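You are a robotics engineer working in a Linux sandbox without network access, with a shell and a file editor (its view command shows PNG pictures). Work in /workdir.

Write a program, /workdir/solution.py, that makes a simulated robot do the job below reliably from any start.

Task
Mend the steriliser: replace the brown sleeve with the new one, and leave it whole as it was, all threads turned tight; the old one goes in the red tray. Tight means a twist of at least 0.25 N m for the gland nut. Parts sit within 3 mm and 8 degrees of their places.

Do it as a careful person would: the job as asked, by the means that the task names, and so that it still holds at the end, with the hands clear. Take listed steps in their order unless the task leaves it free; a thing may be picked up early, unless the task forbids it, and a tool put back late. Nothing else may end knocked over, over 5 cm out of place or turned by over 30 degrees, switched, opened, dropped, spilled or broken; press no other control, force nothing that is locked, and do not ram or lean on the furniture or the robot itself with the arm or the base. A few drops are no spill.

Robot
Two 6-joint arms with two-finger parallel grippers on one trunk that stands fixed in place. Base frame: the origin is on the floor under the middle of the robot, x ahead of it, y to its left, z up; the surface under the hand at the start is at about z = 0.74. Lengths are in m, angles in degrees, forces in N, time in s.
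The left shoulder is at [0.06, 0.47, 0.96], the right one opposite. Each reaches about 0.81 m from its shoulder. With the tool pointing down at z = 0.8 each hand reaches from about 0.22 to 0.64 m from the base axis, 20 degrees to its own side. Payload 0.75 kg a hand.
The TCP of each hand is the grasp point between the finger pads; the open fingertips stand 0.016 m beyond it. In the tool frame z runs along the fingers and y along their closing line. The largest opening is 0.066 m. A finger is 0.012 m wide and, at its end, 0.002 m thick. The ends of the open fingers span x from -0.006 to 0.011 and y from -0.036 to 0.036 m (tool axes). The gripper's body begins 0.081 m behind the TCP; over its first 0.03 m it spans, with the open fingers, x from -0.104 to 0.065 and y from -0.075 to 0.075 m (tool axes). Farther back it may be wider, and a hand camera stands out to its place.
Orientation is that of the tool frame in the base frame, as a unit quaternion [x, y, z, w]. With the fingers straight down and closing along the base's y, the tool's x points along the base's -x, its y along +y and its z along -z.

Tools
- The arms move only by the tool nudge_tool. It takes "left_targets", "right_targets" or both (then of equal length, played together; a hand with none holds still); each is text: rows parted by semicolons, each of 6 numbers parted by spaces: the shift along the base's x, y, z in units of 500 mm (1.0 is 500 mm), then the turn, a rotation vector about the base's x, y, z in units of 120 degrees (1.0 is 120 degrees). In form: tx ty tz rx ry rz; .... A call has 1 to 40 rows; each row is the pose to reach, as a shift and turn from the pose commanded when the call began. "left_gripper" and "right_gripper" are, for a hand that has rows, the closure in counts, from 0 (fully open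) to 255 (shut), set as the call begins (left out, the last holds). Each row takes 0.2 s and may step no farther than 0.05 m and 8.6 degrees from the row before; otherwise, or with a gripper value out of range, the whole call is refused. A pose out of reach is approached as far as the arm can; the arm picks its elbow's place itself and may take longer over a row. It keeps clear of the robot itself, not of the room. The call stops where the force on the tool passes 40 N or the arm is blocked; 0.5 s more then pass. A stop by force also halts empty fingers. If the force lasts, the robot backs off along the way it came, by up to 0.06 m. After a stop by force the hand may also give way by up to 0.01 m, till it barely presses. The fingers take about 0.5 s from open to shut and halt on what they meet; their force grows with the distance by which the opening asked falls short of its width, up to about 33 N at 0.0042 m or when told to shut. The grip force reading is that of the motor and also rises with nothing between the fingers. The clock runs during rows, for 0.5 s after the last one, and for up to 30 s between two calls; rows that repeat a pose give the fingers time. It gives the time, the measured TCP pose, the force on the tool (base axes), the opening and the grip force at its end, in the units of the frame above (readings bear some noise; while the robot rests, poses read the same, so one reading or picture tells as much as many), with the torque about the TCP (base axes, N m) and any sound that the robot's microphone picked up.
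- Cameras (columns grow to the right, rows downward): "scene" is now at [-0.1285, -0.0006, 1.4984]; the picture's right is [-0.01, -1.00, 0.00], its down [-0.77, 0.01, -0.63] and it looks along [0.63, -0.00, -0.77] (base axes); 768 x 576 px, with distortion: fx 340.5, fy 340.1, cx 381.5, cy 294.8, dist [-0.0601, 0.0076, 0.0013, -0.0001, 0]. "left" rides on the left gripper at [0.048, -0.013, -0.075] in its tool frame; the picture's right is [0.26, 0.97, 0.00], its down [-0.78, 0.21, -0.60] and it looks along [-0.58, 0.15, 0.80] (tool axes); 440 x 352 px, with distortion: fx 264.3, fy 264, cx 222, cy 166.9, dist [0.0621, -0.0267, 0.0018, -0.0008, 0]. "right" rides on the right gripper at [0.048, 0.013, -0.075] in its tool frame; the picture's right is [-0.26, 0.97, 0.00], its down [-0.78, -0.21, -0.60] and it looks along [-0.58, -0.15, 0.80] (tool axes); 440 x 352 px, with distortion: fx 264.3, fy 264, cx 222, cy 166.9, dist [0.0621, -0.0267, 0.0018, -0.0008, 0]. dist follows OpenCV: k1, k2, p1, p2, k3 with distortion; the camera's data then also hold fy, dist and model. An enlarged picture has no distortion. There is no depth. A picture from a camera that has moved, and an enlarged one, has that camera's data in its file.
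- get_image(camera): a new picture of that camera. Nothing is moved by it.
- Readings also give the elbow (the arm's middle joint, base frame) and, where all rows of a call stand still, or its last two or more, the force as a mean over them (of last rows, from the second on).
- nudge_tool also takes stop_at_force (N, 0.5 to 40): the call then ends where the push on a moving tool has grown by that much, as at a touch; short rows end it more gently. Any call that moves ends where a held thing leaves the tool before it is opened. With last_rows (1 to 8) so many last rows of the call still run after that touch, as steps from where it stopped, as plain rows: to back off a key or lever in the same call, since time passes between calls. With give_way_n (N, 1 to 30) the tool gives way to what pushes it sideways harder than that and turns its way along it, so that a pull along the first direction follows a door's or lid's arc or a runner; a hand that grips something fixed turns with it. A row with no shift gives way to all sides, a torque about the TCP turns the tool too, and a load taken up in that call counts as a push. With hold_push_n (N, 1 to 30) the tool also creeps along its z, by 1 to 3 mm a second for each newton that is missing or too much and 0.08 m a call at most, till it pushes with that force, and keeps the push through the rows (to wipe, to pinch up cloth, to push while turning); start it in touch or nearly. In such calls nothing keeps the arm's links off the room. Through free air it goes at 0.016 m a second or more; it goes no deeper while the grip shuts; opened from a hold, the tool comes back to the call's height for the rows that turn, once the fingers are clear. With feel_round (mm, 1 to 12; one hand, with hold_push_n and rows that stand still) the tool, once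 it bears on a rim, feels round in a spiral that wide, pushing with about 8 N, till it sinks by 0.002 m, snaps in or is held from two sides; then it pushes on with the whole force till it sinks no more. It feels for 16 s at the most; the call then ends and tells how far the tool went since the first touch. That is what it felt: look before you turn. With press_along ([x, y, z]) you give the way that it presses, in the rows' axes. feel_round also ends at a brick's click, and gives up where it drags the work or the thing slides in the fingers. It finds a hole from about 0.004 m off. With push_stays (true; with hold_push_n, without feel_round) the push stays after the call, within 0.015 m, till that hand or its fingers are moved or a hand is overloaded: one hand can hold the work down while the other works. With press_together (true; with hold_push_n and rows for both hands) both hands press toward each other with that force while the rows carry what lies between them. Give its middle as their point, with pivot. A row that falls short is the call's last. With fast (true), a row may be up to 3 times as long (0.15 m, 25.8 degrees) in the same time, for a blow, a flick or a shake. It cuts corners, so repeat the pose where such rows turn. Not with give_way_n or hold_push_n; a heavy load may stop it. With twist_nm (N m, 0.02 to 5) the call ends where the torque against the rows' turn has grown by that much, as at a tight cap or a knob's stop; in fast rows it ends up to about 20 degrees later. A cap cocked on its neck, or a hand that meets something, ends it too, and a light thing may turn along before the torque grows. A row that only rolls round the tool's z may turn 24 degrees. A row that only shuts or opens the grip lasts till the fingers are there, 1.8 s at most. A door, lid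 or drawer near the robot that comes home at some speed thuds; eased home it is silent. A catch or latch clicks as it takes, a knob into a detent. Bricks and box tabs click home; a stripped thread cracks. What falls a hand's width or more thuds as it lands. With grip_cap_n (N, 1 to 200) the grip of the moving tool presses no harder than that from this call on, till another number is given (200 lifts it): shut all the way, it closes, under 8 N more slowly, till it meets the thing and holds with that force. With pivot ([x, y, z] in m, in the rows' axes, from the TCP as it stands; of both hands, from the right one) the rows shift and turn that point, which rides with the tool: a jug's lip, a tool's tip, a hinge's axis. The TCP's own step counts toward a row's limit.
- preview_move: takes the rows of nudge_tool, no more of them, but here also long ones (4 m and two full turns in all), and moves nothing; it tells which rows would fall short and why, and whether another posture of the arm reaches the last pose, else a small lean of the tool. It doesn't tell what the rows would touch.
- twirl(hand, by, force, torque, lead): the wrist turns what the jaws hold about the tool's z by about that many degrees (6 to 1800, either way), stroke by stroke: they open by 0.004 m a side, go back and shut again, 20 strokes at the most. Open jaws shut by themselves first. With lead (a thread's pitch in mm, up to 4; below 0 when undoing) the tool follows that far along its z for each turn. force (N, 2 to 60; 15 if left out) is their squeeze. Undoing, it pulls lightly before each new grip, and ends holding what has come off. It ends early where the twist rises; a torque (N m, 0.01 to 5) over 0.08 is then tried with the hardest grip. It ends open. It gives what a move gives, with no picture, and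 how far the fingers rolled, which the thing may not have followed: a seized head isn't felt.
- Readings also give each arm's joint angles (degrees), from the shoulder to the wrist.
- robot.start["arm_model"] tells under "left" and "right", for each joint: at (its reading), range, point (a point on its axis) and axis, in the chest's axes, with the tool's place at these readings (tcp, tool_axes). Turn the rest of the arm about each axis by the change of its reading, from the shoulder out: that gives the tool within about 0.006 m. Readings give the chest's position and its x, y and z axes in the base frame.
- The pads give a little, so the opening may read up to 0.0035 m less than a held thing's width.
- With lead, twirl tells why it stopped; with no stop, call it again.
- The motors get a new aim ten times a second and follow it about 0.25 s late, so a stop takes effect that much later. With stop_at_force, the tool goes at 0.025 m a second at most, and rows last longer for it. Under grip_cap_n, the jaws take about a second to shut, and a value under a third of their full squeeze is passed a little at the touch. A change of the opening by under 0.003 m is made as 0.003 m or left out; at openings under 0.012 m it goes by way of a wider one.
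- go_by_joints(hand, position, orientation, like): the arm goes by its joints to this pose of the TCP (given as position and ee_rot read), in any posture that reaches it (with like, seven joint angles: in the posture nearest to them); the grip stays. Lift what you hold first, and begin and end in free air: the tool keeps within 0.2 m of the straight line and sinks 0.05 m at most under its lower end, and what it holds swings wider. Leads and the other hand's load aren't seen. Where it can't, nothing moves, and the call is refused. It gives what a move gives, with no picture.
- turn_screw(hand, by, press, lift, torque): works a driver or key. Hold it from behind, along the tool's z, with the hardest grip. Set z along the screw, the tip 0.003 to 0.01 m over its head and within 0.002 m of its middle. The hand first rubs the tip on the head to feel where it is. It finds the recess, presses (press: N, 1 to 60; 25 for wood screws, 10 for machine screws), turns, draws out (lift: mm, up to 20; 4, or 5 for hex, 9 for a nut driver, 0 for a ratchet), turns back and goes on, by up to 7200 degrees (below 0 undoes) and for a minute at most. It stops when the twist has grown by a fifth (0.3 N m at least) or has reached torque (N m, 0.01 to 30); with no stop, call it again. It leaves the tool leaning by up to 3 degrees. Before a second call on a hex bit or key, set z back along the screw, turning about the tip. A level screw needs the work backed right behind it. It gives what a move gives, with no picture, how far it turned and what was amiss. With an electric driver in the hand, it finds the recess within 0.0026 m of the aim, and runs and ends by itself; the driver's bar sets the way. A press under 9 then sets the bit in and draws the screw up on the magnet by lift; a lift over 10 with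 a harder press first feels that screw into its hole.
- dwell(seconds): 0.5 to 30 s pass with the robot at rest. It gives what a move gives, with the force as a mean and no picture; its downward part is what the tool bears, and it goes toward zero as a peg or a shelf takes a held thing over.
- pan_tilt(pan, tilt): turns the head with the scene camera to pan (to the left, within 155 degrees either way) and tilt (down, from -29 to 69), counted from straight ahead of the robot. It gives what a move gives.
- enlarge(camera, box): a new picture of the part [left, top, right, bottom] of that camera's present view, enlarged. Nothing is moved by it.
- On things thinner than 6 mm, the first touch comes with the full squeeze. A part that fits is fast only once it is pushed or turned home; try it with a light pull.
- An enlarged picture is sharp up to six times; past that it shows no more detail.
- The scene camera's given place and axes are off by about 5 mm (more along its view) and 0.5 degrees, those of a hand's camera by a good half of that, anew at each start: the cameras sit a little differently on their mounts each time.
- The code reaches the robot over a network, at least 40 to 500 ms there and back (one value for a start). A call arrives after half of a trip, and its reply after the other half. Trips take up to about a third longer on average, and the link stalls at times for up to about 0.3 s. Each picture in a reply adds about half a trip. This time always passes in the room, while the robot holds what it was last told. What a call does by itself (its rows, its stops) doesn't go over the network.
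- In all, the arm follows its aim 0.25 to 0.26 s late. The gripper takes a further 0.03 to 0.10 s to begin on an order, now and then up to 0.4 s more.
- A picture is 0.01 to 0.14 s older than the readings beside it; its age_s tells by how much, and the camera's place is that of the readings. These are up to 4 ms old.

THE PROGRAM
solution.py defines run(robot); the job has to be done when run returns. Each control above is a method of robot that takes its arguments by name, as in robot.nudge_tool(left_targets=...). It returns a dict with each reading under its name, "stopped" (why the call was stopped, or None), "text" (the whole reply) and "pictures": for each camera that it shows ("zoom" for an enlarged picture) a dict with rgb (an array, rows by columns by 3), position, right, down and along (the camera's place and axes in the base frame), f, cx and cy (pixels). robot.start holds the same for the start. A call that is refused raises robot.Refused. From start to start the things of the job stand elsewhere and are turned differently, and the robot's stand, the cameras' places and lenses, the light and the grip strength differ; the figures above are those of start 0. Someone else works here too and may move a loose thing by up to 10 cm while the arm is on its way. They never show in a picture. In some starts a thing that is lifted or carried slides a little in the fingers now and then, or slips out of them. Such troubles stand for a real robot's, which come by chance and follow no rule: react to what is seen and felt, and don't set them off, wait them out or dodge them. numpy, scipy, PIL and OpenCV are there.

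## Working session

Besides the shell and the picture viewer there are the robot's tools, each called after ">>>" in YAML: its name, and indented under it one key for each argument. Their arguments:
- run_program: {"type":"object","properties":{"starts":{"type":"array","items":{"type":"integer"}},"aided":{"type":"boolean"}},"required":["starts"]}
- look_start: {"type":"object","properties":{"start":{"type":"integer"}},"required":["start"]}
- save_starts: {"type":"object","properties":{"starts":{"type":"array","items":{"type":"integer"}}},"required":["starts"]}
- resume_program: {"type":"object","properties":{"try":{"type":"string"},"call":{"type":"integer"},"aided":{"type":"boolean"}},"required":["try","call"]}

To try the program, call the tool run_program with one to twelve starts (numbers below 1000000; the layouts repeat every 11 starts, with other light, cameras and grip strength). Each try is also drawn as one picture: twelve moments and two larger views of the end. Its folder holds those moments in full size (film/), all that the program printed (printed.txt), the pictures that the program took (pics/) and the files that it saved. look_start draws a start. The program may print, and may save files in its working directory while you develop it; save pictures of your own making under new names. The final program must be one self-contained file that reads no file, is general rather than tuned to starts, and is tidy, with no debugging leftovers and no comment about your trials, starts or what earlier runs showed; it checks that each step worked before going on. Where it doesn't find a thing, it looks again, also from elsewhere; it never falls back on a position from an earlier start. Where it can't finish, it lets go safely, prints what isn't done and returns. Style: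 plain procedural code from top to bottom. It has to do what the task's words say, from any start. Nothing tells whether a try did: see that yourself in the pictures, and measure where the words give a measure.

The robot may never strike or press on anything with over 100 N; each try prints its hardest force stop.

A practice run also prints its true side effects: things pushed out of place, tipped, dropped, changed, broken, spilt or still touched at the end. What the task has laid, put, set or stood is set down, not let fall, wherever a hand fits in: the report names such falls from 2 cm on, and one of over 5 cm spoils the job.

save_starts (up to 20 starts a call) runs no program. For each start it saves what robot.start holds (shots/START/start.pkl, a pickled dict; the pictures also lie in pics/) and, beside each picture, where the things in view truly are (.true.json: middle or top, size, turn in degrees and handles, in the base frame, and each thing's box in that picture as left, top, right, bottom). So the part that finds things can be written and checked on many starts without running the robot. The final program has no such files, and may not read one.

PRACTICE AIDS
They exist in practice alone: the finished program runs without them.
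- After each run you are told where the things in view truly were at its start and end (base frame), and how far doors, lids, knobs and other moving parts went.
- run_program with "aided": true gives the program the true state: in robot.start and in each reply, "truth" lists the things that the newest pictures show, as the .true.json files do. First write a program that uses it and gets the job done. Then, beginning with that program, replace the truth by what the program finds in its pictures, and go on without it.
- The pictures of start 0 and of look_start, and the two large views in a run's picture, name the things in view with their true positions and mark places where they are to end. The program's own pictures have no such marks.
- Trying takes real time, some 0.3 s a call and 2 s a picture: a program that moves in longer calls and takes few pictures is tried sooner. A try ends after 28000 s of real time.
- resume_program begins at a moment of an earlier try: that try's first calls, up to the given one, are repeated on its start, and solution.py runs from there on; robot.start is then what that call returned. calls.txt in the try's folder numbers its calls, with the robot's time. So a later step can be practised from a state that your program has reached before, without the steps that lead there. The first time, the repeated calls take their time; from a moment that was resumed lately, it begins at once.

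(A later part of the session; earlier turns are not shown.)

```bash
cd /workdir && cat src/p5_survey.py src/p6_find.py
```

```text
# ----------------------------------------- finding the work, calibrating the arms

def fixtures():
    return placed(at_rest())


def rest_posture(hand):
    side = 1 if hand == "left" else -1
    return posture(hand, S["board"] @ pose((0.27, 0.44 * side, 1.10), pointing(0, 20)))


def find_board():
    """Find the steriliser by its blue nut beside the red tray, and set the board frame."""
    S["things"] = {"board": (None, np.eye(4)), "chamber": ("board", np.eye(4))}
    for name in ("old sleeve", "nut", "lamp", "cover"):
        S["things"][name] = ("chamber", pose(UP * SEATS[name]))
    for pan, down in ((0, 48), (25, 48), (-25, 48), (0, 62), (0, 34)):
        act("pan_tilt", pan=pan, tilt=down)
        view, found = picture("scene"), []
        for red, _ in blobs(view, "red")[:2]:
            tray = at_height(view, red, 0.012)
            for blue, _ in blobs(view, "blue")[:8]:
                nut = at_height(view, blue, 0.145)
                nut = (nut + 0.014 * unit((nut - view["pose"][:3, 3]) * (1, 1, 0))) * (1, 1, 0)
                if abs(norm((tray - nut)[:2]) - norm(TRAY_OFFSET)) > 0.11:
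                    continue
                for yaw in (heading(tray - nut) - heading(TRAY_OFFSET), 0.0):
                    guess = pose(nut, rot(UP * np.radians(yaw)))
                    note("tray", "board", pose(carry(inv(guess), tray) * (1, 1, 0)))
                    T, share = fit(fixtures(), [view], guess, near(guess, (0.01, 0.01, 0.002), (0.2, 0.2, 3)),
                                   (0.02, 0.012, 0.008, 0.005))
                    found.append((share, T, frame("tray")))
        if found and max(f[0] for f in found) > 0.4:
            _, T, tray = max(found, key=lambda f: f[0])
            note("tray", "board", tray)
            level = pose(T[:3, 3], rot(UP * rotvec(T)))
            S["head"] = inv(view["pose"]) @ level @ inv(T) @ view["pose"]
            S["board"] = inv(level) @ S["board"]
            return
    raise Trouble("the steriliser was not found")


def aim_head():
    """Turn the head to the board and learn the scene camera's true pose."""
    middle = carry(inv(S["board"]), (0, 0, 0.12)) - S["lens", "scene"]["read"][:3, 3]
    act("pan_tilt", pan=heading(middle), tilt=float(np.degrees(np.arctan2(-middle[2], norm(middle[:2])))))
    picture("scene")
    views = [close_up("scene", [(-0.2, -0.26, 0), (-0.2, 0.26, 0), (0.12, 0, 0.19)]),
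             close_up("scene", [(-0.1, 0.2, 0), (-0.06, -0.07, 0), (0, 0, 0.19)])]
    for reaches in ((0.012, 0.008, 0.004, 0.002), (0.002, 0.001)):
        T, share = fit(fixtures(), views, np.eye(4), near(np.eye(4), 0.01, 0.7), reaches)
        for view in views + [S["lens", "scene"]]:
            view["pose"] = inv(T) @ view["pose"]
        S["head"] = inv(S["board"] @ views[0]["read"]) @ views[0]["pose"]
        find_tray(views[0])
    say("head", share, frame("tray")[:3, 3] * 1000)  #dbg
    if share < 0.4:
        raise Trouble("the work board could not be measured")


def find_tray(view):
    for red, _ in blobs(view, "red")[:1]:
        middle, old = at_height(view, red, 0.012) * (1, 1, 0), frame("tray")
        guess = old if norm(middle - old[:3, 3]) < 0.015 else pose(middle, old[:3, :3])
        T, share = fit([(SHAPES["tray"], np.eye(4))], [view], guess, near(guess, (0.02, 0.02, 1e-4), (0.01, 0.01, 15)),
                       (0.015, 0.008, 0.004, 0.002), placed(at_rest(["tray"])))
        if share > 0.4:
            note("tray", "board", T)
            return True
    return False


def search_turn(view, span):
    """Turn a hand camera's pose till the board's edges best meet the picture's."""
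    points, _, normals, _ = visible_edges(view, fixtures(), np.eye(4), [])
    every = max(len(points) // 300, 1)
    local, normals = carry(inv(view["pose"]), points[::every]), normals[::every]
    maps = edge_maps(view, 1.8)
    fine = np.radians(np.arange(-span, span + 0.1, 0.6))
    best = (-np.inf, None)
    for roll in np.radians(np.arange(-span, span + 0.1, 1.5)):
        turns = Rotation.from_rotvec([(a, b, roll) for a in fine for b in fine]).as_matrix()
        scores = edge_scores(view, maps, to_pixels(view, local @ turns), normals[None]).sum(1)
        best = max(best, (scores.max(), turns[scores.argmax()]), key=lambda b: b[0])
    view["pose"] = view["pose"] @ pose(R=best[1])


def camera_pose(hand, view, x):
    """Where the arm's errors x put the camera of this view."""
    bare = inv(chain(hand, view["joints"])[0]) @ view["read"]
    return small(x[12:]) @ S["board"] @ chain(hand, view["joints"] + x[:6])[0] @ bare @ small(x[6:12])


def sight(hand, view, span):
    """Learn from a hand camera's picture where the hand truly was."""
    arm = S[hand]
    view["pose"] = told_pose = camera_pose(hand, view, np.r_[arm["offsets"], arm["mount"], arm["stand"]])
    if span:
        search_turn(view, span)
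    eye = view["pose"][:3, 3]
    T, view["share"] = fit(fixtures(), [view], np.eye(4), lambda P: (carry(inv(P), eye) - eye) / 0.008,
                           (0.012, 0.008, 0.005, 0.003, 0.002) if span else (0.005, 0.003, 0.002))
    view["pose"] = inv(T) @ view["pose"]
    say("sight", hand, view["id"], view["share"], gap(told_pose, view["pose"]) * ([1000] * 3 + [57.3] * 3))  #dbg


def calibrate(hand, views):
    """Fit the joints' zero errors, the camera's seat and the arm's stand to the sightings."""
    arm = S[hand]
    mark = np.array([0, 0, 0.1])
    spread = np.r_[np.radians([3, 2, 2, 5, 3, 2]), [0.003] * 3, np.radians([0.3] * 3),
                   [0.008, 0.008, 0.008], np.radians([0.15, 0.15, 0.5])]

    def residuals(x):
        errors = [camera_pose(hand, view, x) @ inv(view["pose"]) for view in views]
        return np.concatenate([x / spread] + [np.r_[(carry(E, mark) - mark) / 0.0007, rotvec(E) / np.radians(0.2)]
                                              for E in errors])

    result = least_squares(residuals, np.r_[arm["offsets"], arm["mount"], arm["stand"]], loss="soft_l1",
                           f_scale=2, x_scale=0.01)
    arm["offsets"], arm["mount"], arm["stand"] = np.split(result.x, 3)
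    say("cal", hand, np.degrees(arm["offsets"]), arm["mount"] * ([1000] * 3 + [57.3] * 3), arm["stand"] * ([1000] * 3 + [57.3] * 3), "miss", np.linalg.norm(result.fun[18:].reshape(-1, 6), axis=1))  #dbg
    return np.linalg.norm(result.fun[18:].reshape(-1, 6), axis=1)


def survey(hand):
    """Look at the board from several postures to calibrate the arm."""
    side = 1 if hand == "left" else -1
    yaw, views = reach_heading(hand, (0, 0, 0)), []
    for back, height, turn, pitch, roll in (
            (0.21, 0.32, 0, 10, 0), (0.22, 0.28, -30 * side, 25, 0), (0.16, 0.27, 0, 25, 0),
            (0.20, 0.28, 35 * side, 25, 0), (0.13, 0.27, 0, 0, 0), (0.09, 0.27, 0, 15, 70), (0.09, 0.27, 0, 15, -70),
            (0.08, 0.28, 0, 45, -160)):
        way = rot(UP * np.radians(yaw + turn))[:, 0]
        for extra in np.arange(0, 0.2, 0.02):
            place = UP * height - back * way - extra * rot(UP * np.radians(yaw))[:, 0]
            q = posture(hand, pose(place, pointing(yaw + turn, pitch + 100 * extra, roll)))
            if q is not None and q[2] > np.radians(30) and q[4] > np.radians(20):
                follow(hand, joint_path(hand, joints(hand), q))
                known = [view for view in views if view["share"] > 0.45]
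                views.append(picture(hand))
                sight(hand, views[-1], 4.5 if known else 9)
                if views[-1]["share"] > 0.45:
                    calibrate(hand, known + views[-1:])
                break
    follow(hand, joint_path(hand, joints(hand), rest_posture(hand)))
    for view in views:
        sight(hand, view, 0)
    known = [view for view in views if view["share"] > 0.45]
    if len(known) < 4 or np.median(calibrate(hand, known)) > 4:
        raise Trouble("the %s arm could not be calibrated" % hand)


def get_ready(robot):
    S.clear()
    S.update(robot=robot, things={}, fast=set(), head=np.eye(4), board=pose((0, 0, -BOARD_HEIGHT)))
    read_arm_models(robot.start)
    for hand in HANDS:
        anchor(hand)
        follow(hand, joint_path(hand, joints(hand), rest_posture(hand)))
    find_board()
    aim_head()
    for hand in HANDS:
        survey(hand)


# ------------------------------------------------------------- finding the parts
# Marks tell a part from its surroundings: weights on the logarithms of red, green
# and blue, points that stand out by them, and the step to either side of those.

def along_axis(low, high):
    return np.outer(np.linspace(low, high, 8), UP)


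RING_MARK = ((-0.7, -0.7, -0.7), np.array([(0.0135 * np.cos(a), 0.0135 * np.sin(a), 0.128)
                                           for a in np.linspace(-1, 1, 7)]), (0.002, 0, -0.007))
MARKS = {
    "new sleeve": [RING_MARK, ((-8, 0, 8), along_axis(0.01, 0.105), (0, 0.015, 0))],
    "old sleeve": [RING_MARK, ((2, 0, -4), along_axis(0.01, 0.105), (0, 0.015, 0))],
    "lamp": [((0, 0, 4), along_axis(0.06, 0.12), (0, 0.011, 0))],
    "nut": [((-1, 0, 1), along_axis(0.002, 0.012) + (0.018, 0, 0), (0, 0.03, 0))],
    "cover": [((-0.5, -0.5, -0.5), along_axis(0.005, 0.03), (0, 0.027, 0))],
}
WORK_AREA = np.array([(-0.26, -0.34), (0.24, 0.36)])


def resting_poses(name, guesses, eye):
    """Poses of a part on the surface from rows of x, y (of its first mark), tilt and heading."""
    x, y, lean, way = guesses.T
    axis = np.c_[np.sin(lean) * np.cos(way), np.sin(lean) * np.sin(way), np.cos(lean)]
    foot = np.c_[x, y, 0 * x] - axis * MARKS[name][0][1][:, 2].mean()
    foot[:, 2] = ground(foot) + 0.85 * SIZES[name][0] * np.sin(lean)
    side = unit(np.cross(axis, eye - foot))
    poses = np.tile(np.eye(4), (len(x), 1, 1))
    poses[:, :3] = np.stack([np.cross(side, axis), side, axis, foot], -1)
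    return poses


def pixels_of(view, poses, points):
    local = (inv(view["pose"]) @ poses)[:, :3].astype(np.float32)
    return to_pixels(view, np.c_[points, np.ones(len(points))].astype(np.float32) @ local.transpose(0, 2, 1))


def mark_maps(view, name):
    logs = np.log(cv2.GaussianBlur(view["rgb"].astype(np.float32), (0, 0), 1.0) + 8)
    return [logs @ np.array(weights, np.float32) for weights, _, _ in MARKS[name]]


def mark_scores(view, name, maps, poses):
    """How well each pose's marks show, from 0 to 1."""
    scores = []
    for values, (_, points, step) in zip(maps, MARKS[name]):
        pixels = [pixels_of(view, poses, points + k * np.array(step)) for k in (0, 1, -1)]
        at = [np.round(p * inside(view, p)[..., None]).astype(int) for p in pixels]
        middle, a, b = (values[p[..., 1], p[..., 0]] for p in at)
        scores.append((np.clip(middle - np.maximum(a, b), 0, 1) * inside(view, pixels[0])).mean(1))
    return np.mean(scores, 0) / 2 + np.min(scores, 0) / 2


def candidates(view, name):
    """The likeliest poses of a part that stands, leans or lies anywhere in the view."""
    random, eye = np.random.default_rng(0), view["pose"][:3, 3]
    maps, outlines = mark_maps(view, name), edge_maps(view, 1.5)
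    points, tangents = edges(SHAPES[name], np.array([0.5, 0, 0.5]), 0.006)

    def scores(guesses):
        poses = resting_poses(name, guesses, eye)
        pixels = pixels_of(view, poses, points)
        along = pixels_of(view, poses, points + 0.002 * tangents) - pixels
        outline = edge_scores(view, outlines, pixels, along[..., ::-1] * (1, -1)).clip(-0.2, 1).mean(1)
        within = ((guesses[:, :2] > WORK_AREA[0]) & (guesses[:, :2] < WORK_AREA[1])).all(1)
        return (mark_scores(view, name, maps, poses) + outline) * within

    marks, step = MARKS[name][0][1:]
    width = int(1.5 * norm(step) * view["focal"][0] / norm(eye)) | 1
    odds = cv2.morphologyEx(maps[0], cv2.MORPH_TOPHAT, np.ones((width, width))).clip(0, 1).astype(float) ** 3
    count = 120000
    rows, columns = np.unravel_index(random.choice(odds.size, count, p=odds.ravel() / odds.sum()), odds.shape)
    lean = np.radians(random.uniform(-30, 150, count).clip(0, 90)) * (SIZES[name][1] > 0.1)
    spots = at_height(view, np.c_[columns, rows], marks[:, 2].mean() * np.cos(lean) + 0.012 * np.sin(lean))
    spots -= unit((eye - spots) * (1, 1, 0)) * (marks[:, 0].mean() * np.cos(lean))[:, None]
    guesses = np.c_[spots[:, :2], lean, random.uniform(0, 2 * np.pi, count)]
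    guesses = guesses[np.argsort(-mark_scores(view, name, maps, resting_poses(name, guesses, eye)))[:20000]]
    for kept, spread in ((120, 1.0), (60, 0.7), (30, 0.4), (15, 0.25), (4, 0)):
        guesses = guesses[np.argsort(-scores(guesses))]
        cells = np.round(np.c_[guesses[:, :2] / 0.025, guesses[:, 2] / 0.5])
        best = guesses[np.sort(np.unique(cells, axis=0, return_index=True)[1])[:kept]]
        guesses = np.repeat(best, 6000 // kept, 0)
        noise = spread * random.normal(0, (0.004, 0.004, 0.1, 0.1), guesses.shape)
        noise[:, 2] *= guesses[:, 2] % (np.pi / 2) > 0
        guesses = np.vstack([best, guesses + noise])
        guesses[:, 2] = guesses[:, 2].clip(0, np.pi / 2)
    say("cand", name, scores(best), best * (1000, 1000, 57.3, 57.3))  #dbg
    return resting_poses(name, best, eye)


def middle_of(name):
    return frame(name) @ pose(UP * SIZES[name][1] / 2)


def match(name, views, shift, degrees, about=None):
    """Where a thing fits the views best, about so far from where it is believed to be.

    Returns that pose and the share of the thing's edges that show there.
    """
    P, things = frame(name), placed(family(name), name)
    blockers = placed([thing for thing in S["things"] if thing not in family(name)])
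    about = pose(middle_of(name)[:3, 3]) if about is None else about
    spread = np.r_[np.broadcast_to(shift, 3), np.radians(np.broadcast_to(degrees, 3))]
    looks = []
    for view in views:
        points, _, normals, scale = visible_edges(view, things, P, blockers)
        every = len(points) // 200 + 1
        if len(points) > 5:
            maps = edge_maps(view, max(1.5, scale * (0.0006 + spread[:3].max() / 25)))
            looks.append((view, maps, carry(inv(about), points[::every]), normals[None, ::every]))
    if not looks:
        return P, 0.0
    random, best = np.random.default_rng(0), np.zeros((1, 6))
    for share, count in ((1, 8000), (0.3, 3000), (0.1, 1500)):
        x = np.vstack([best, best[random.integers(len(best), size=count)] + share * random.normal(0, spread, (count, 6))])
        poses = np.tile(np.eye(4), (len(x), 1, 1))
        poses[:, :3] = np.dstack([Rotation.from_rotvec(x[:, 3:]).as_matrix(), x[:, :3]])
        scores = sum(edge_scores(view, maps, pixels_of(view, about @ poses, points), normals).mean(1)
                     for view, maps, points, normals in looks)
        best = x[np.argsort(-scores * np.exp(-0.01 * ((x / spread) ** 2).sum(1)))[:20]]
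    start = about @ small(best[0]) @ inv(about) @ P
    T, share = fit(things, views, start, near(P, spread[:3] / 3, np.degrees(spread[3:]) / 3, about), (0.003, 0.002, 0.0012), blockers)
    say("match", name, [view["id"] for view in views], round(share, 2), "moved", gap(P, T) * ([1000] * 3 + [57.3] * 3), err(name, T))  #dbg
    return T, share


def shows(name, view, P):
    """How well a part's marks show at pose P, from 0 to 1."""
    to_eye = carry(inv(P), view["pose"][:3, 3])
    return float(mark_scores(view, name, mark_maps(view, name), spun(P, heading(to_eye))[None])[0])


def register(view):
    """Correct a hand camera's pose by the chamber in its picture."""
    T, share = match("chamber", [view], 0.002, 0.15)
    if share > 0.3:
        view["pose"] = frame("chamber") @ inv(T) @ view["pose"]
    return view


def watch(hand, point, keep_off=()):
    """Bring a hand's camera to where it sees the point from the side."""
    points, options = np.vstack([obstacles(hands=[other(hand)])] + list(keep_off)), []
    solids = placed(at_rest(["new sleeve"])) + [(shape_of(hulls=BODY_HULLS + finger_hulls(0.04)), tool(other(hand)))]
    for turn, pitch, distance in product(range(30, 151, 15), (35, 20, 5), (0.27, 0.34)):
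        T = pose(point, pointing(turn if hand == "right" else -turn, pitch))
        T = T @ pose((0.6 * distance - 0.048, 0, 0.075 - 0.8 * distance))
        q, eye = posture(hand, T), carry(T, (0.048, 0, -0.075))
        if strain(q) < np.inf and T[2, 3] > 0.12 and hand_room(T, 0.066, points) > 0.035:
            front = point + 0.04 * unit(eye - point) + np.array([(0, 0, 0), (0, 0, 0.02), (0, 0, -0.02)])
            blocked = np.any([hidden(carry(inv(P), front), carry(inv(P), eye), shape) for shape, P in solids], 0)
            options.append((strain(q) + 3 * blocked.sum() + ((turn - 85) / 25) ** 2 + (35 - pitch) / 15 + 10 * distance, q))
    if options:
        travel(hand, min(options, key=lambda option: option[0])[1])
    return bool(options)


def confirm(name, views, loose=False):
    """Check that a part at rest is where it is believed to be, and sharpen that."""
    if parent_of(name) == "chamber":
        T, share = match(name, views, (0.0005, 0.0005, 0.004), 0.5)
    elif loose:
        T, share = match(name, views, (0.008, 0.008, 0.005), 6)
    elif name != "lamp" and tilt(frame(name)) < 6:
        note(name, "board", pose(middle_of(name)[:3, 3] - UP * SIZES[name][1] / 2))
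        T, share = match(name, views, (0.004, 0.004, 0.001), 0.2)
    else:
        T, share = match(name, views, (0.004, 0.004, 0.001), 2.5)
    marks = max(shows(name, view, T) for view in views)
    say("confirm", name, share, marks)  #dbg
    found = share > 0.35 and (marks > 0.15 or parent_of(name) == "chamber")
    if found:
        note(name, parent_of(name), T)
    return found


def search(name):
    """Look all over the work area for a part, from the head and then from the hands."""
    for camera, point in (("scene", 0), ("left", (0.03, 0.1, 0.05)), ("right", (0.03, -0.08, 0.05)),
                          ("left", (-0.1, 0.2, 0.05)), ("right", (-0.1, -0.2, 0.05)), ("scene", 0)):
        S["things"].pop(name, None)
        for hand in HANDS:
            rest(hand)
        if camera != "scene" and not look_down(camera, point):
            continue
        view = close_up(camera, box(*WORK_AREA.T, (0.03,))) if camera == "scene" else picture(camera)
        tried = []
        for P in candidates(view, name):
            if any(norm(ends(name, P)[1] - top) < 0.015 for top in tried):
                continue
            tried.append(ends(name, P)[1])
            note(name, "board", P)
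            views = [close_up(camera, ends(name), 0.03)]
            if not confirm(name, views, loose=True):
                continue
            hand = "left" if P[1, 3] > -0.06 else "right"
            if camera != "scene":
                views.append(close_up("scene", ends(name), 0.03))
            elif look_down(hand, middle_of(name)[:3, 3]):
                views.append(close_up(hand, ends(name), 0.03))
            if confirm(name, views, loose=True) and min(shows(name, v, frame(name)) for v in views[:1]) > 0.15:
                return
            rest(hand)
    S["things"].pop(name, None)
    raise Trouble("the %s was not found" % name)


def look_down(hand, point):
    """Bring a hand's camera to see the point from above and from its own side."""
    for turn, pitch in product((70, 50, 90, 30), (15, 30)):
        T = pose(point, pointing(turn if hand == "right" else -turn, pitch)) @ pose((0.15, 0, -0.2))
        q = posture(hand, raised(T, max(0.26 - T[2, 3], 0)))
        if strain(q) < 4:
            travel(hand, q)
            return True
    return False


def whole_view(camera, name):
    return close_up(camera, np.vstack([carry(frame(name), SKINS[name]), ends(name)]), 0.01)


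def in_place(name, cameras):
    """Whether one of the cameras shows the chamber or the tray where it was."""
    for camera in cameras:
        T, share = match(name, [whole_view(camera, name)], (0.003, 0.003, 1e-4), (0.01, 0.01, 2))
        if share > 0.35 and norm(gap(frame(name), T)[:3]) < 0.005:
            return True
    return False


def locate_fixture(name):
    """Measure the chamber or the tray, which may have been pushed elsewhere."""
    for shift in (0, 0.05, 0.05, 0.08):
        if shift:
            T, share = match(name, [close_up("scene", ends(name), 0.22)], (shift, shift, 1e-4), (0.01, 0.01, 10))
            if share > 0.3:
                note(name, "board", T)
        T, share = match(name, [whole_view("scene", name)], (0.003, 0.003, 1e-4), (0.01, 0.01, 3))
        if share > 0.4:
            note(name, "board", T)
            return
        for hand in HANDS:
            if shift:
                rest(hand)
    raise Trouble("the %s was not found" % name)


def locate(name):
    """Find a part, where it was last or else anywhere."""
    if name not in S["things"] or not confirm(name, [close_up("scene", ends(name), 0.025)]):
        search(name)
```

```bash
cd /workdir && cat src/p7_handle.py src/p8_job.py src/dbg.py dev/m23.py dev/lib.py lg.sh
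```

```text
# ------------------------------------------------------------------- planning

BACK = 0.06     # the hand comes and goes along its fingers, from this far


def most_lean(name):
    """Short parts may lean a little while they are lifted off or lowered on."""
    return 12 if SIZES[name][1] < 0.05 else 0


def places_for(name, where):
    """Poses at which a part may be left, each with a cost, the cheapest first."""
    if where == "chamber":
        return [(0, seat(name))]
    if where == "tray":
        lying = pose((-0.073, 0, TRAY_FLOOR + 0.0113), rot((0, np.radians(88), 0)))
        return [(0, spun(frame("tray"), turn) @ lying) for turn in (0, 180)]
    if name == "lamp":
        return [(0, IN_CUP)]
    points, places = obstacles(but=[name]), []
    for x, y in list(product((-0.1, -0.13, -0.16), np.arange(-0.12, 0.21, 0.03))) + [(-0.09, 0.31), (-0.02, 0.3)]:
        P = pose((x, y, ground((x, y, 0))))
        room = part_room(name, P, points)
        if room > 0.025 and (P[2, 3] == 0 or y > 0.25):
            places.append((max(0.06 - room, 0) * 60 + abs(y) * 4 + 2 * (y > 0.25), P))
    return sorted(places, key=lambda place: place[0])


def rise_for(name, P, points):
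    """How far a part at P must rise to be free."""
    return next((h for h in np.arange(0.03, 0.22, 0.005) if part_room(name, raised(P, h), points) > 0.011), 0.22)


def best_stance(hand, name, places, grip):
    """The best way for a hand with this grip to take or leave a part at one of the places."""
    everything, best = obstacles(but=[name]), dict(cost=np.inf)
    for place_cost, place in places:
        if place_cost + 1 > best["cost"]:
            break
        rise = rise_for(name, place, everything)
        points = everything[np.linalg.norm((everything - place[:3, 3])[:, :2], axis=1) < 0.3]
        for turn in range(0, 360, 10):
            P = spun(place, turn)
            T = P @ grip
            if abs(T[2, 1]) > 0.5 or T[2, 2] > 0.1 or hand_room(T, GRIPS[name]["open"], points[::5]) < 0.011:
                continue
            q = posture(hand, T)
            cost = place_cost + strain(q) + (T[2, 1] / 0.25) ** 2 + (max(T[0, 2] * -1, 0) / 0.2) ** 2
            if cost >= best["cost"]:
                continue
            room = min(hand_room(X, GRIPS[name]["open"], points)
                       for X in (T, backed(T, BACK / 2), backed(T, BACK), raised(T, rise / 2)))
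            if room < 0.011:
                continue
            back = eased(hand, backed(T, BACK), q)
            high = eased(hand, raised(T, rise), q, most_lean(name), P[:3, 3] + UP * rise)
            cost += (strain(back) + strain(high)) / 2 + (max(0.03 - room, 0) / 0.01) ** 2
            if cost < best["cost"]:
                best = dict(cost=cost, hand=hand, grip=grip, place=P, rise=rise, back=back, high=high)
    return best


def plan(name, where):
    """The hand and grip with which a part is best taken and brought there, or None."""
    held, P, places, best = GRIPS[name], frame(name), places_for(name, where), (np.inf, None)
    screwed = name == "nut" and "chamber" in (parent_of(name), where)
    for (rank, angle), flip, hand in product(enumerate(held["angles"]), (0, 180), HANDS):
        cost = 0.5 * rank + flip / 120 + ((90 - angle) / 12) ** 2 * (15 < tilt(P) < 75)
        if cost < best[0] and not (angle == 0 and flip or angle and screwed):
            grip = backed(pose(UP * held["height"], pointing(0, angle, flip)), held["depth"])
            take = best_stance(hand, name, [(0, P)], grip)
            if cost + take["cost"] < best[0]:
                cost += take["cost"] + best_stance(hand, name, places, grip)["cost"]
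                if cost < best[0]:
                    best = (cost, take)
                    say("plan", name, where, hand, angle, flip, cost, take["cost"], np.degrees(take["high"]))  #dbg
    return best[1]


# ------------------------------------------------------------------- handling

def height(hand):
    return tool(hand)[2, 3]


def push(hand, distance):
    """Aim this far below where the hand is; upward if below 0."""
    return glide(hand, raised(tool(hand), -distance), step=0.003, free=False, relax=False)


def ease_off(hand):
    glide(hand, raised(tool(hand), 0.0005), free=False)


def glide_to(hand, q, **options):
    if q is None:
        raise Trouble("the %s arm cannot reach a pose that it needs" % hand)
    if glide(hand, true_pose(hand, q), **options)["stopped"]:
        raise Trouble("the %s hand met something" % hand)


def spot(hand, name):
    """Where the hand's own camera sees the part that it is about to take."""
    fitted = parent_of(name) == "chamber"
    view = close_up(hand, carry(frame(name), along_axis(max(SIZES[name][1] - 0.06, -0.015), SIZES[name][1])), 0.025)
    if fitted:
        T, share = match("chamber", [view], 0.002, 0.15)
        T = T @ inv(frame("chamber")) @ frame(name)
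    else:
        T, share = match(name, [view], (0.003, 0.003, 0.0015), 0.7)
    if share < 0.3:
        raise Trouble("the %s is not where it was" % name)
    return T


def shut_on(hand, name):
    fingers(hand, 0)
    if not -0.005 < opening(hand) - GRIPS[name]["width"] < 0.009:
        raise Trouble("the fingers missed the %s" % name)


def pick(name, stance):
    """Take a part and lift it free."""
    hand, grip, P = stance["hand"], stance["grip"], stance["place"]
    fingers(hand, GRIPS[name]["open"])
    travel(hand, stance["back"])
    P = laid_along(P, spot(hand, name))
    glide_to(hand, eased(hand, backed(P @ grip, 0.025), joints(hand)), step=0.01)
    P = laid_along(P, spot(hand, name))
    glide_to(hand, solve(hand, P @ grip, joints(hand)), step=0.005)
    settle(hand, P @ grip, within=0.001, tries=5)
    if name == "nut" and parent_of(name) == "chamber":
        unscrew(hand, P)
        P = tool(hand) @ inv(grip)
    else:
        shut_on(hand, name)
        P = tool(hand) @ pose((0, -(inv(tool(hand)) @ P @ pose(UP * GRIPS[name]["height"]))[1, 3], 0)) @ inv(tool(hand)) @ P
    S["fast"].discard(name)
    note(name, hand, P)
    top = stance["place"][:3, 3] + UP * stance["rise"]
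    lifted = raised(tool(hand), top[2] - P[2, 3])
    glide_to(hand, eased(hand, lifted, joints(hand), most_lean(name), top), step=0.008, free=False)


def check_hold(hand, cameras, shift=0.004, pivot=4.0):
    """Measure how the part sits in the fingers."""
    name, views = load(hand), []
    for camera in cameras:
        if camera == other(hand):
            sight_line = [carry(frame(name), UP * min(SIZES[name][1], 0.08)), carry(frame("chamber"), UP * 0.115)]
            views.append(register(close_up(camera, sight_line, 0.02)))
        else:
            views.append(close_up(camera, ends(name), 0.025))
    about = backed(tool(hand), -GRIPS[name]["depth"])
    T, share = match(name, views, (shift, 0.002, shift), (0.8, pivot, 0.8), about)
    if share < 0.45:
        T, share = max((T, share), match(name, views, (0.008, 0.002, 0.008), (1.5, 14, 1.5), about), key=lambda m: m[1])
    if share > 0.3:
        note(name, hand, T)
    return share > 0.3


def carrying_to(hand, P):
    """The tool pose that puts the hand's load at P, turned as it is."""
    name = load(hand)
    return laid_along(frame(name), P) @ inv(S["things"][name][1])


def line_up(hand, P, cameras):
    """Hold the load at P, by the pictures."""
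    name = load(hand)
    seen = check_hold(hand, cameras)
    for _ in range(4):
        q = eased(hand, carrying_to(hand, P), joints(hand), most_lean(name), P[:3, 3])
        glide_to(hand, q, step=0.01)
        settle(hand, true_pose(hand, q), S["things"][name][1][:3, 3], tries=3)
        seen = check_hold(hand, cameras, 0.002, 1.5) or seen
        miss = gap(frame(name), laid_along(frame(name), P))
        say("line up", name, miss * ([1000] * 3 + [57.3] * 3))  #dbg
        if norm(miss[:2]) < 0.0012 and np.degrees(norm(miss[3:])) < 1.2 + most_lean(name):
            break
    return seen


def lower(hand, P):
    """Lower the load to P, feeling round if it catches. Tells whether it got there."""
    target = carrying_to(hand, P)
    for radius in (0, 0.002, 0.003):
        far = height(hand) - target[2, 3] > 0.035
        if radius and not far:
            turns = np.radians(np.arange(0, 361, 45))
            around = [pose((radius * np.cos(a), radius * np.sin(a), -0.003)) @ target for a in turns]
            path = [solve(hand, T, joints(hand)) for T in around + [raised(target, -0.003)]]
            if all(q is not None for q in path):
                follow(hand, [joints(hand)] + path, free=False, relax=False)
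        else:
            glide(hand, target, step=0.004, free=False, relax=False, **(dict(stop_at_force=20) if far else {}))
        say("lower", (height(hand) - target[2, 3]) * 1000)  #dbg
        if height(hand) - target[2, 3] < 0.004:
            return True
    return False


def let_go(hand, name, parent, P):
    ease_off(hand)
    note(name, parent, P)
    fingers(hand, GRIPS[name]["open"])


def put(hand, where):
    """Leave the hand's load in the chamber, in the tray or aside."""
    name = load(hand)
    check_hold(hand, ["scene", hand])
    stance = best_stance(hand, name, places_for(name, where), inv(S["things"][name][1]))
    if stance["cost"] == np.inf:
        raise Trouble("there is no way to bring the %s to its place" % name)
    P, rise, cameras = stance["place"], stance["rise"], ["scene", hand]
    travel(hand, stance["high"])
    if where != "aside" and not in_place(where, cameras):
        raise Trouble("the %s is not where it was" % where)
    if where == "chamber":
        lowered = carry(raised(tool(hand), -rise), HAND_SKIN)
        if watch(other(hand), carry(frame("chamber"), UP * 0.17), [lowered]):
            cameras = ["scene", other(hand)]
    if where == "chamber" or name == "lamp":
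        end = raised(P, {"nut": 0.006, "cover": 0.001}.get(name, 0))
        for _ in range(3):
            line_up(hand, raised(P, rise), cameras)
            if (rise < 0.05 or lower(hand, raised(P, rise - 0.028))) and lower(hand, end):
                break
            glide_to(hand, eased(hand, carrying_to(hand, raised(P, rise)), joints(hand), most_lean(name),
                                 P[:3, 3] + UP * rise), step=0.008, free=False)
        else:
            raise Trouble("the %s does not go in" % name)
    else:
        check_hold(hand, cameras)
        glide_to(hand, solve(hand, carrying_to(hand, raised(P, 0.012)), joints(hand)), step=0.01)
        settle(hand, carrying_to(hand, raised(P, 0.012)), within=0.002, tries=2)
        lower(hand, P)
    if (name, where) == ("cover", "chamber"):
        press_cover(hand)
    else:
        push(hand, np.clip(frame(name)[2, 3] - P[2, 3], 0, 0.004) * (name != "nut") + 0.002)
    let_go(hand, name, "chamber" if where == "chamber" else "board", laid_along(frame(name), P))
    if (name, where) == ("nut", "chamber"):
        screw_on(hand)
    glide_to(hand, eased(hand, backed(tool(hand), BACK), joints(hand), 32), step=0.012)


def press_cover(hand):
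    """Press the cover till it snaps home."""
    for depth in (0.012, 0.018, 0.024, 0.03, 0.038):
        reply = push(hand, depth)
        if "snap" in reply["text"] or "click" in reply["text"] or force(hand)[2] > 33:
            S["fast"].add("cover")
            return
        if reply["stopped"]:
            return


# ---------------------------------------------------------------- the gland nut

STROKE = 160        # the wrist turns from this angle on one side to the same on the other
PITCH = 0.002
THREAD = 0.006      # how far the nut travels on its thread


def twist(hand):
    return S["reading"][hand + "_torque"][2]


def grip_nut(hand, foot, angle):
    """Turn the open hand to this angle and take the nut whose foot is at that point."""
    roll(hand, angle)
    held = GRIPS["nut"]
    target = laid_along(tool(hand), pose(foot + UP * (held["height"] + held["depth"]), pointing(0, 0)))
    settle(hand, target, within=0.0012, tries=4)
    shut_on(hand, "nut")


def break_loose(hand):
    """Undo the tight nut a little, pressing down so that the chamber stays put."""
    for press in (0.002, 0.006):
        push(hand, press)
        for _ in range(4):  #dbg
            roll(hand, rolled(hand, S[hand]["aim"]) + 3)  #dbg
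        roll(hand, rolled(hand, joints(hand)) + 18)
        if abs(twist(hand)) < 0.2:
            return
    raise Trouble("the nut does not turn")


def unscrew(hand, P):
    """Undo the nut stroke by stroke, drawing it up lightly, till a light pull frees it."""
    foot, undone = P[:3, 3].copy(), frame("nut")[2, 3] - seat("nut")[2, 3]
    for _ in range(9):
        grip_nut(hand, foot, -STROKE)
        if undone < 0.0017:
            break_loose(hand)
        S["fast"].discard("nut")
        push(hand, -0.002)
        roll(hand, STROKE)
        rise = min(PITCH * 2 * STROKE / 360, THREAD - undone)
        foot[2], undone = foot[2] + rise, undone + rise
        if undone > THREAD - 1e-6:
            before = height(hand)
            push(hand, -0.007)
            say("pull", (height(hand) - before) * 1000, force(hand))  #dbg
            if height(hand) - before + 0.00035 * force(hand)[2] > 0:
                return
        ease_off(hand)
        fingers(hand, GRIPS["nut"]["open"])
    raise Trouble("the nut does not come off")


def screw_on(hand):
    """Run the nut down its thread and tighten it in small steps."""
    offset = (frame("nut")[:3, 3] - seat("nut")[:3, 3]) * (1, 1, 0)
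    turned = 0.0
    for _ in range(8):
        grip_nut(hand, seat("nut")[:3, 3] + offset + UP * max(THREAD - PITCH * turned / 360, 0), STROKE)
        push(hand, 0.002)
        snug = roll(hand, np.linspace(STROKE, -STROKE, 37)[1:], twist_nm=0.12)["stopped"]
        turned += STROKE - rolled(hand, joints(hand))
        twists = [twist(hand)]
        if snug and turned > 700:
            while max(twists) < 0.36 and len(twists) < 16 and rolled(hand, joints(hand)) > -167:
                roll(hand, rolled(hand, S[hand]["aim"]) - 3)
                twists.append(twist(hand))
        say("screw", turned, twists)  #dbg
        ease_off(hand)
        fingers(hand, GRIPS["nut"]["open"])
        if turned > 700 and max(twists) > 0.33:
            S["fast"].add("nut")
            return


# -------------------------------------------------------------------- the job

STEPS = [("cover", "aside", "take the cover off"),
         ("lamp", "aside", "take the lamp out"),
         ("nut", "aside", "undo the gland nut"),
         ("old sleeve", "tray", "lay the brown sleeve in the red tray"),
         ("new sleeve", "chamber", "fit the new sleeve"),
         ("nut", "chamber", "tighten the gland nut"),
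         ("lamp", "chamber", "put the lamp back"),
         ("cover", "chamber", "press the cover on")]


def arrived(name, where):
    if where == "chamber":
        home = parent_of(name) == "chamber" and norm(frame(name)[:3, 3] - seat(name)[:3, 3]) < 0.0025
        return home and (name in S["fast"] or name not in ("nut", "cover"))
    if where == "tray":
        return (np.abs(carry(inv(frame("tray")), ends(name))) < (0.1, 0.045, 0.03)).all()
    return parent_of(name) == "board"


def back_off(hand):
    """Open an empty hand and draw it out from among the things."""
    if not load(hand) and height(hand) < 0.25:
        if S["reading"][hand + "_grip_force"] > 5 or opening(hand) < 0.043:
            ease_off(hand)
            fingers(hand, min(opening(hand) + 0.03, 0.066))
        glide_to(hand, eased(hand, backed(tool(hand), BACK), joints(hand), 32), step=0.012)
    anchor(hand)


def look_round(name, where):
    """Clear the view, and measure all that this step needs or has to keep off."""
    for hand in HANDS:
        if not load(hand):
            rest(hand)
    locate_fixture("chamber")
    locate_fixture("tray")
    if parent_of(name) not in HANDS:
        for part in GRIPS:
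            if part == name or parent_of(part) == "board" and part != "old sleeve":
                locate(part)


def bring(name, where):
    """Bring a part to its place, and look till it is seen to be there."""
    goal, troubled = where, False
    for _ in range(8):
        try:
            for hand in HANDS * troubled:
                troubled = False
                back_off(hand)
            look_round(name, where)
            if parent_of(name) not in HANDS:
                if arrived(name, where):
                    return
                stance, goal = plan(name, where), where
                if stance is None:
                    stance, goal = plan(name, "aside"), "aside"
                if stance is None:
                    raise Trouble("the %s cannot be reached" % name)
                pick(name, stance)
            put(parent_of(name), goal)
        except Trouble as trouble:
            troubled = True
            print("Trying again:", trouble)
            say("TROUBLE", trouble)  #dbg
            checkpoint("t%d" % D["calls"])  #dbg
    raise Trouble("the %s did not get to its place" % name)


def give_up(hand):
    """Set down what the hand holds and take the hand away."""
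    try:
        if load(hand):
            put(hand, "aside")
        else:
            back_off(hand)
        rest(hand)
    except Trouble as trouble:
        print("The %s hand is not clear: %s" % (hand, trouble))


def run(robot):
    done = 0
    try:
        get_ready(robot)
        locate("new sleeve")
        for name, where, _ in STEPS:
            bring(name, where)
            done += 1
        print("The steriliser is mended.")
    except Trouble as trouble:
        print("Stopped:", trouble)
        print("Not done:", "; ".join(step[2] for step in STEPS[done:]))
        for hand in HANDS:
            give_up(hand)


# ---- development hooks
import pickle, base64, zlib
np.set_printoptions(suppress=True, precision=2, linewidth=200)
D = dict(n=0, calls=0, views=[], out=None, truth=None, fits=0)
def say(*a):
    if D['out'] is None: D['out'] = open('out.txt', 'w')
    print(*[round(x, 4) if isinstance(x, float) else x for x in a], file=D['out'], flush=True)
def told(reply):
    D['calls'] += 1
    if reply.get('truth'): D['truth'] = reply['truth']
def acted(control, args, r):
    told(r)
    h = args.get('hand') or ('left' if 'left_targets' in args else 'right' if 'right_targets' in args else None)
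    ex = [l[:330] for l in r['text'].split('\n') if l and not l.startswith(('left_', 'right_', 'chest', 'head pan', 'time:', 'left joints', 'right joints', 'truth'))]
    o = {k: v for k, v in args.items() if not k.endswith('_targets') and k not in ('hand', 'position', 'orientation', 'like')}
    if h: say('  #%d t%.0f %s %s' % (D['calls'], r['time'], control[:6], h[0]), o or '', 'p', (tool(h)[:3, 3] * 1000).round(1), 'F', r[h + '_ft_force'], 'Tz', r[h + '_torque'][2], 'o', r[h + '_opening'], r[h + '_grip_force'], *ex)
    else: say('  #%d t%.0f %s' % (D['calls'], r['time'], control), o, *ex)
def keep(view):
    view['id'] = D['calls']; view['truth'] = D['truth']
    pickle.dump({k: v for k, v in view.items() if k != 'smooth'}, open('v%03d.pkl' % view['id'], 'wb'))
def overlay(things, view, T, blockers, k=2):
    im = cv2.resize(view['rgb'][..., ::-1], None, fx=k, fy=k, interpolation=cv2.INTER_CUBIC)
    for u in visible_edges(view, things, T, list(blockers))[1]:
        cv2.circle(im, tuple(np.round((u * k + (k - 1) / 2) * 8).astype(int)), 9, (0, 255, 0), -1, cv2.LINE_AA, 3)
    return im
def drawn(things, views, T, blockers, share):
    D['last'] = (things, views, T, blockers)
    if D.get('draw', True):
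        for v in views:
            D['fits'] += 1
            cv2.imwrite('f%03d_%03d.jpg' % (v['id'], D['fits']), overlay(things, v, T, blockers), [1, 85])
def truth(*names):
    for t in D['truth'] or []:
        if t['name'] in names or not names and not any(w in t['name'] for w in ('box', 'sample', 'leaflet', 'board', 'scrap', 'tray')):
            say('      TRUE', t['name'], (np.array(t['centre']) - D.get('C', 0)) * 1000, t['size'], 'yaw', t['yaw'], 'tilt', t['tilt'], t['foot_top_z'])
def checkpoint(tag):
    st = {k: ({a: b for a, b in v.items() if a != 'smooth'} if isinstance(k, tuple) else v) for k, v in S.items() if k != 'robot'}; st['reading'] = {k: v for k, v in S['reading'].items() if k not in ('pictures', 'truth', 'arm_model')}
    pickle.dump((st, D['calls'], D.get('C', 0)), open('ck_%s.pkl' % tag, 'wb')); say('CHECKPOINT', tag, D['calls'])
def restore(robot, blob):
    st, D['calls'], D['C'] = pickle.loads(zlib.decompress(base64.b64decode(blob)))
    S.clear(); S.update(st); S.update(robot=robot); take_reading(robot.start if 'left_position' in robot.start else st['reading'])
    for k in S:
        if isinstance(k, tuple) and k[0] == 'lens': S[k]['rgb'] = np.zeros(S[k]['rgb'], np.uint8)
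def true_origin(robot):
    for t in robot.start.get('truth') or []:
        if t['name'] == 'lamp chamber': D['C'] = np.r_[t['centre'][:2], 0.75]
TN={'chamber':'lamp chamber','nut':'gland nut','lamp':'lamp tube','cover':'lamp cover','old sleeve':'brown sleeve','new sleeve':'new sleeve','tray':'red tray'}
def err(name,T):
    for t in D['truth'] or []:
        if t['name']==TN[name]:
            h={'chamber':.0725,'tray':.015}.get(name,SIZES[name][1]/2)
            return 'ERR %s tilt %.1f/%s'%(((carry(T,(0,0,h))-(np.array(t['centre'])-D.get('C',0)))*1000).round(1),tilt(T),t.get('tilt'))
    return ''
run_=run; bring_=bring; get_ready_=get_ready
def bring(name,where):
    checkpoint('%s_%s'%(name.replace(' ',''),where)); say('=====',name,where); bring_(name,where)
def run(robot):
    true_origin(robot); D['draw']=False
    run_(robot); checkpoint('end')
import glob,sys
exec(''.join(open(f).read() for f in sorted(glob.glob('/workdir/src/p[0-9]*.py')))+open('/workdir/src/dbg.py').read())
sys.path.insert(0,'/workdir')
from mont import mont
D['out']=sys.stdout; D['draw']=False
def keep(view): view['id']=0
def rdir(run): return sorted(glob.glob(f'/workdir/runs/{run}*'))[-1]
def lv(run,i):
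    v=pickle.load(open(f'{rdir(run)}/v{i:03d}.pkl','rb')); v['smooth']=cv2.GaussianBlur(16*np.sqrt(v['rgb'].astype(np.float32)+4),(0,0),0.9); return v
def lck(run,tag):
    st,c,D['C']=pickle.load(open(f'{rdir(run)}/ck_{tag}.pkl','rb')); S.clear(); S.update(st)
def lstart(s):
    st=pickle.load(open(f'/workdir/shots/{s}/start.pkl','rb')); S.clear(); S.update(reading=st,whole=True,head=np.eye(4),board=pose((0,0,-BOARD_HEIGHT))); read_arm_models(st); return st
# lg.sh RUN FROM_PATTERN N [width]
r=$(ls -d /workdir/runs/$1* | tail -1); sed -n "/$2/,\$p" $r/out.txt | grep -v "^settle\|^plan\|^ \[" | sed "s/'grip_cap_n': 200//; s/nudge_ //; s/_gripper//" | head -${3:-60} | cut -c1-${4:-190}
```

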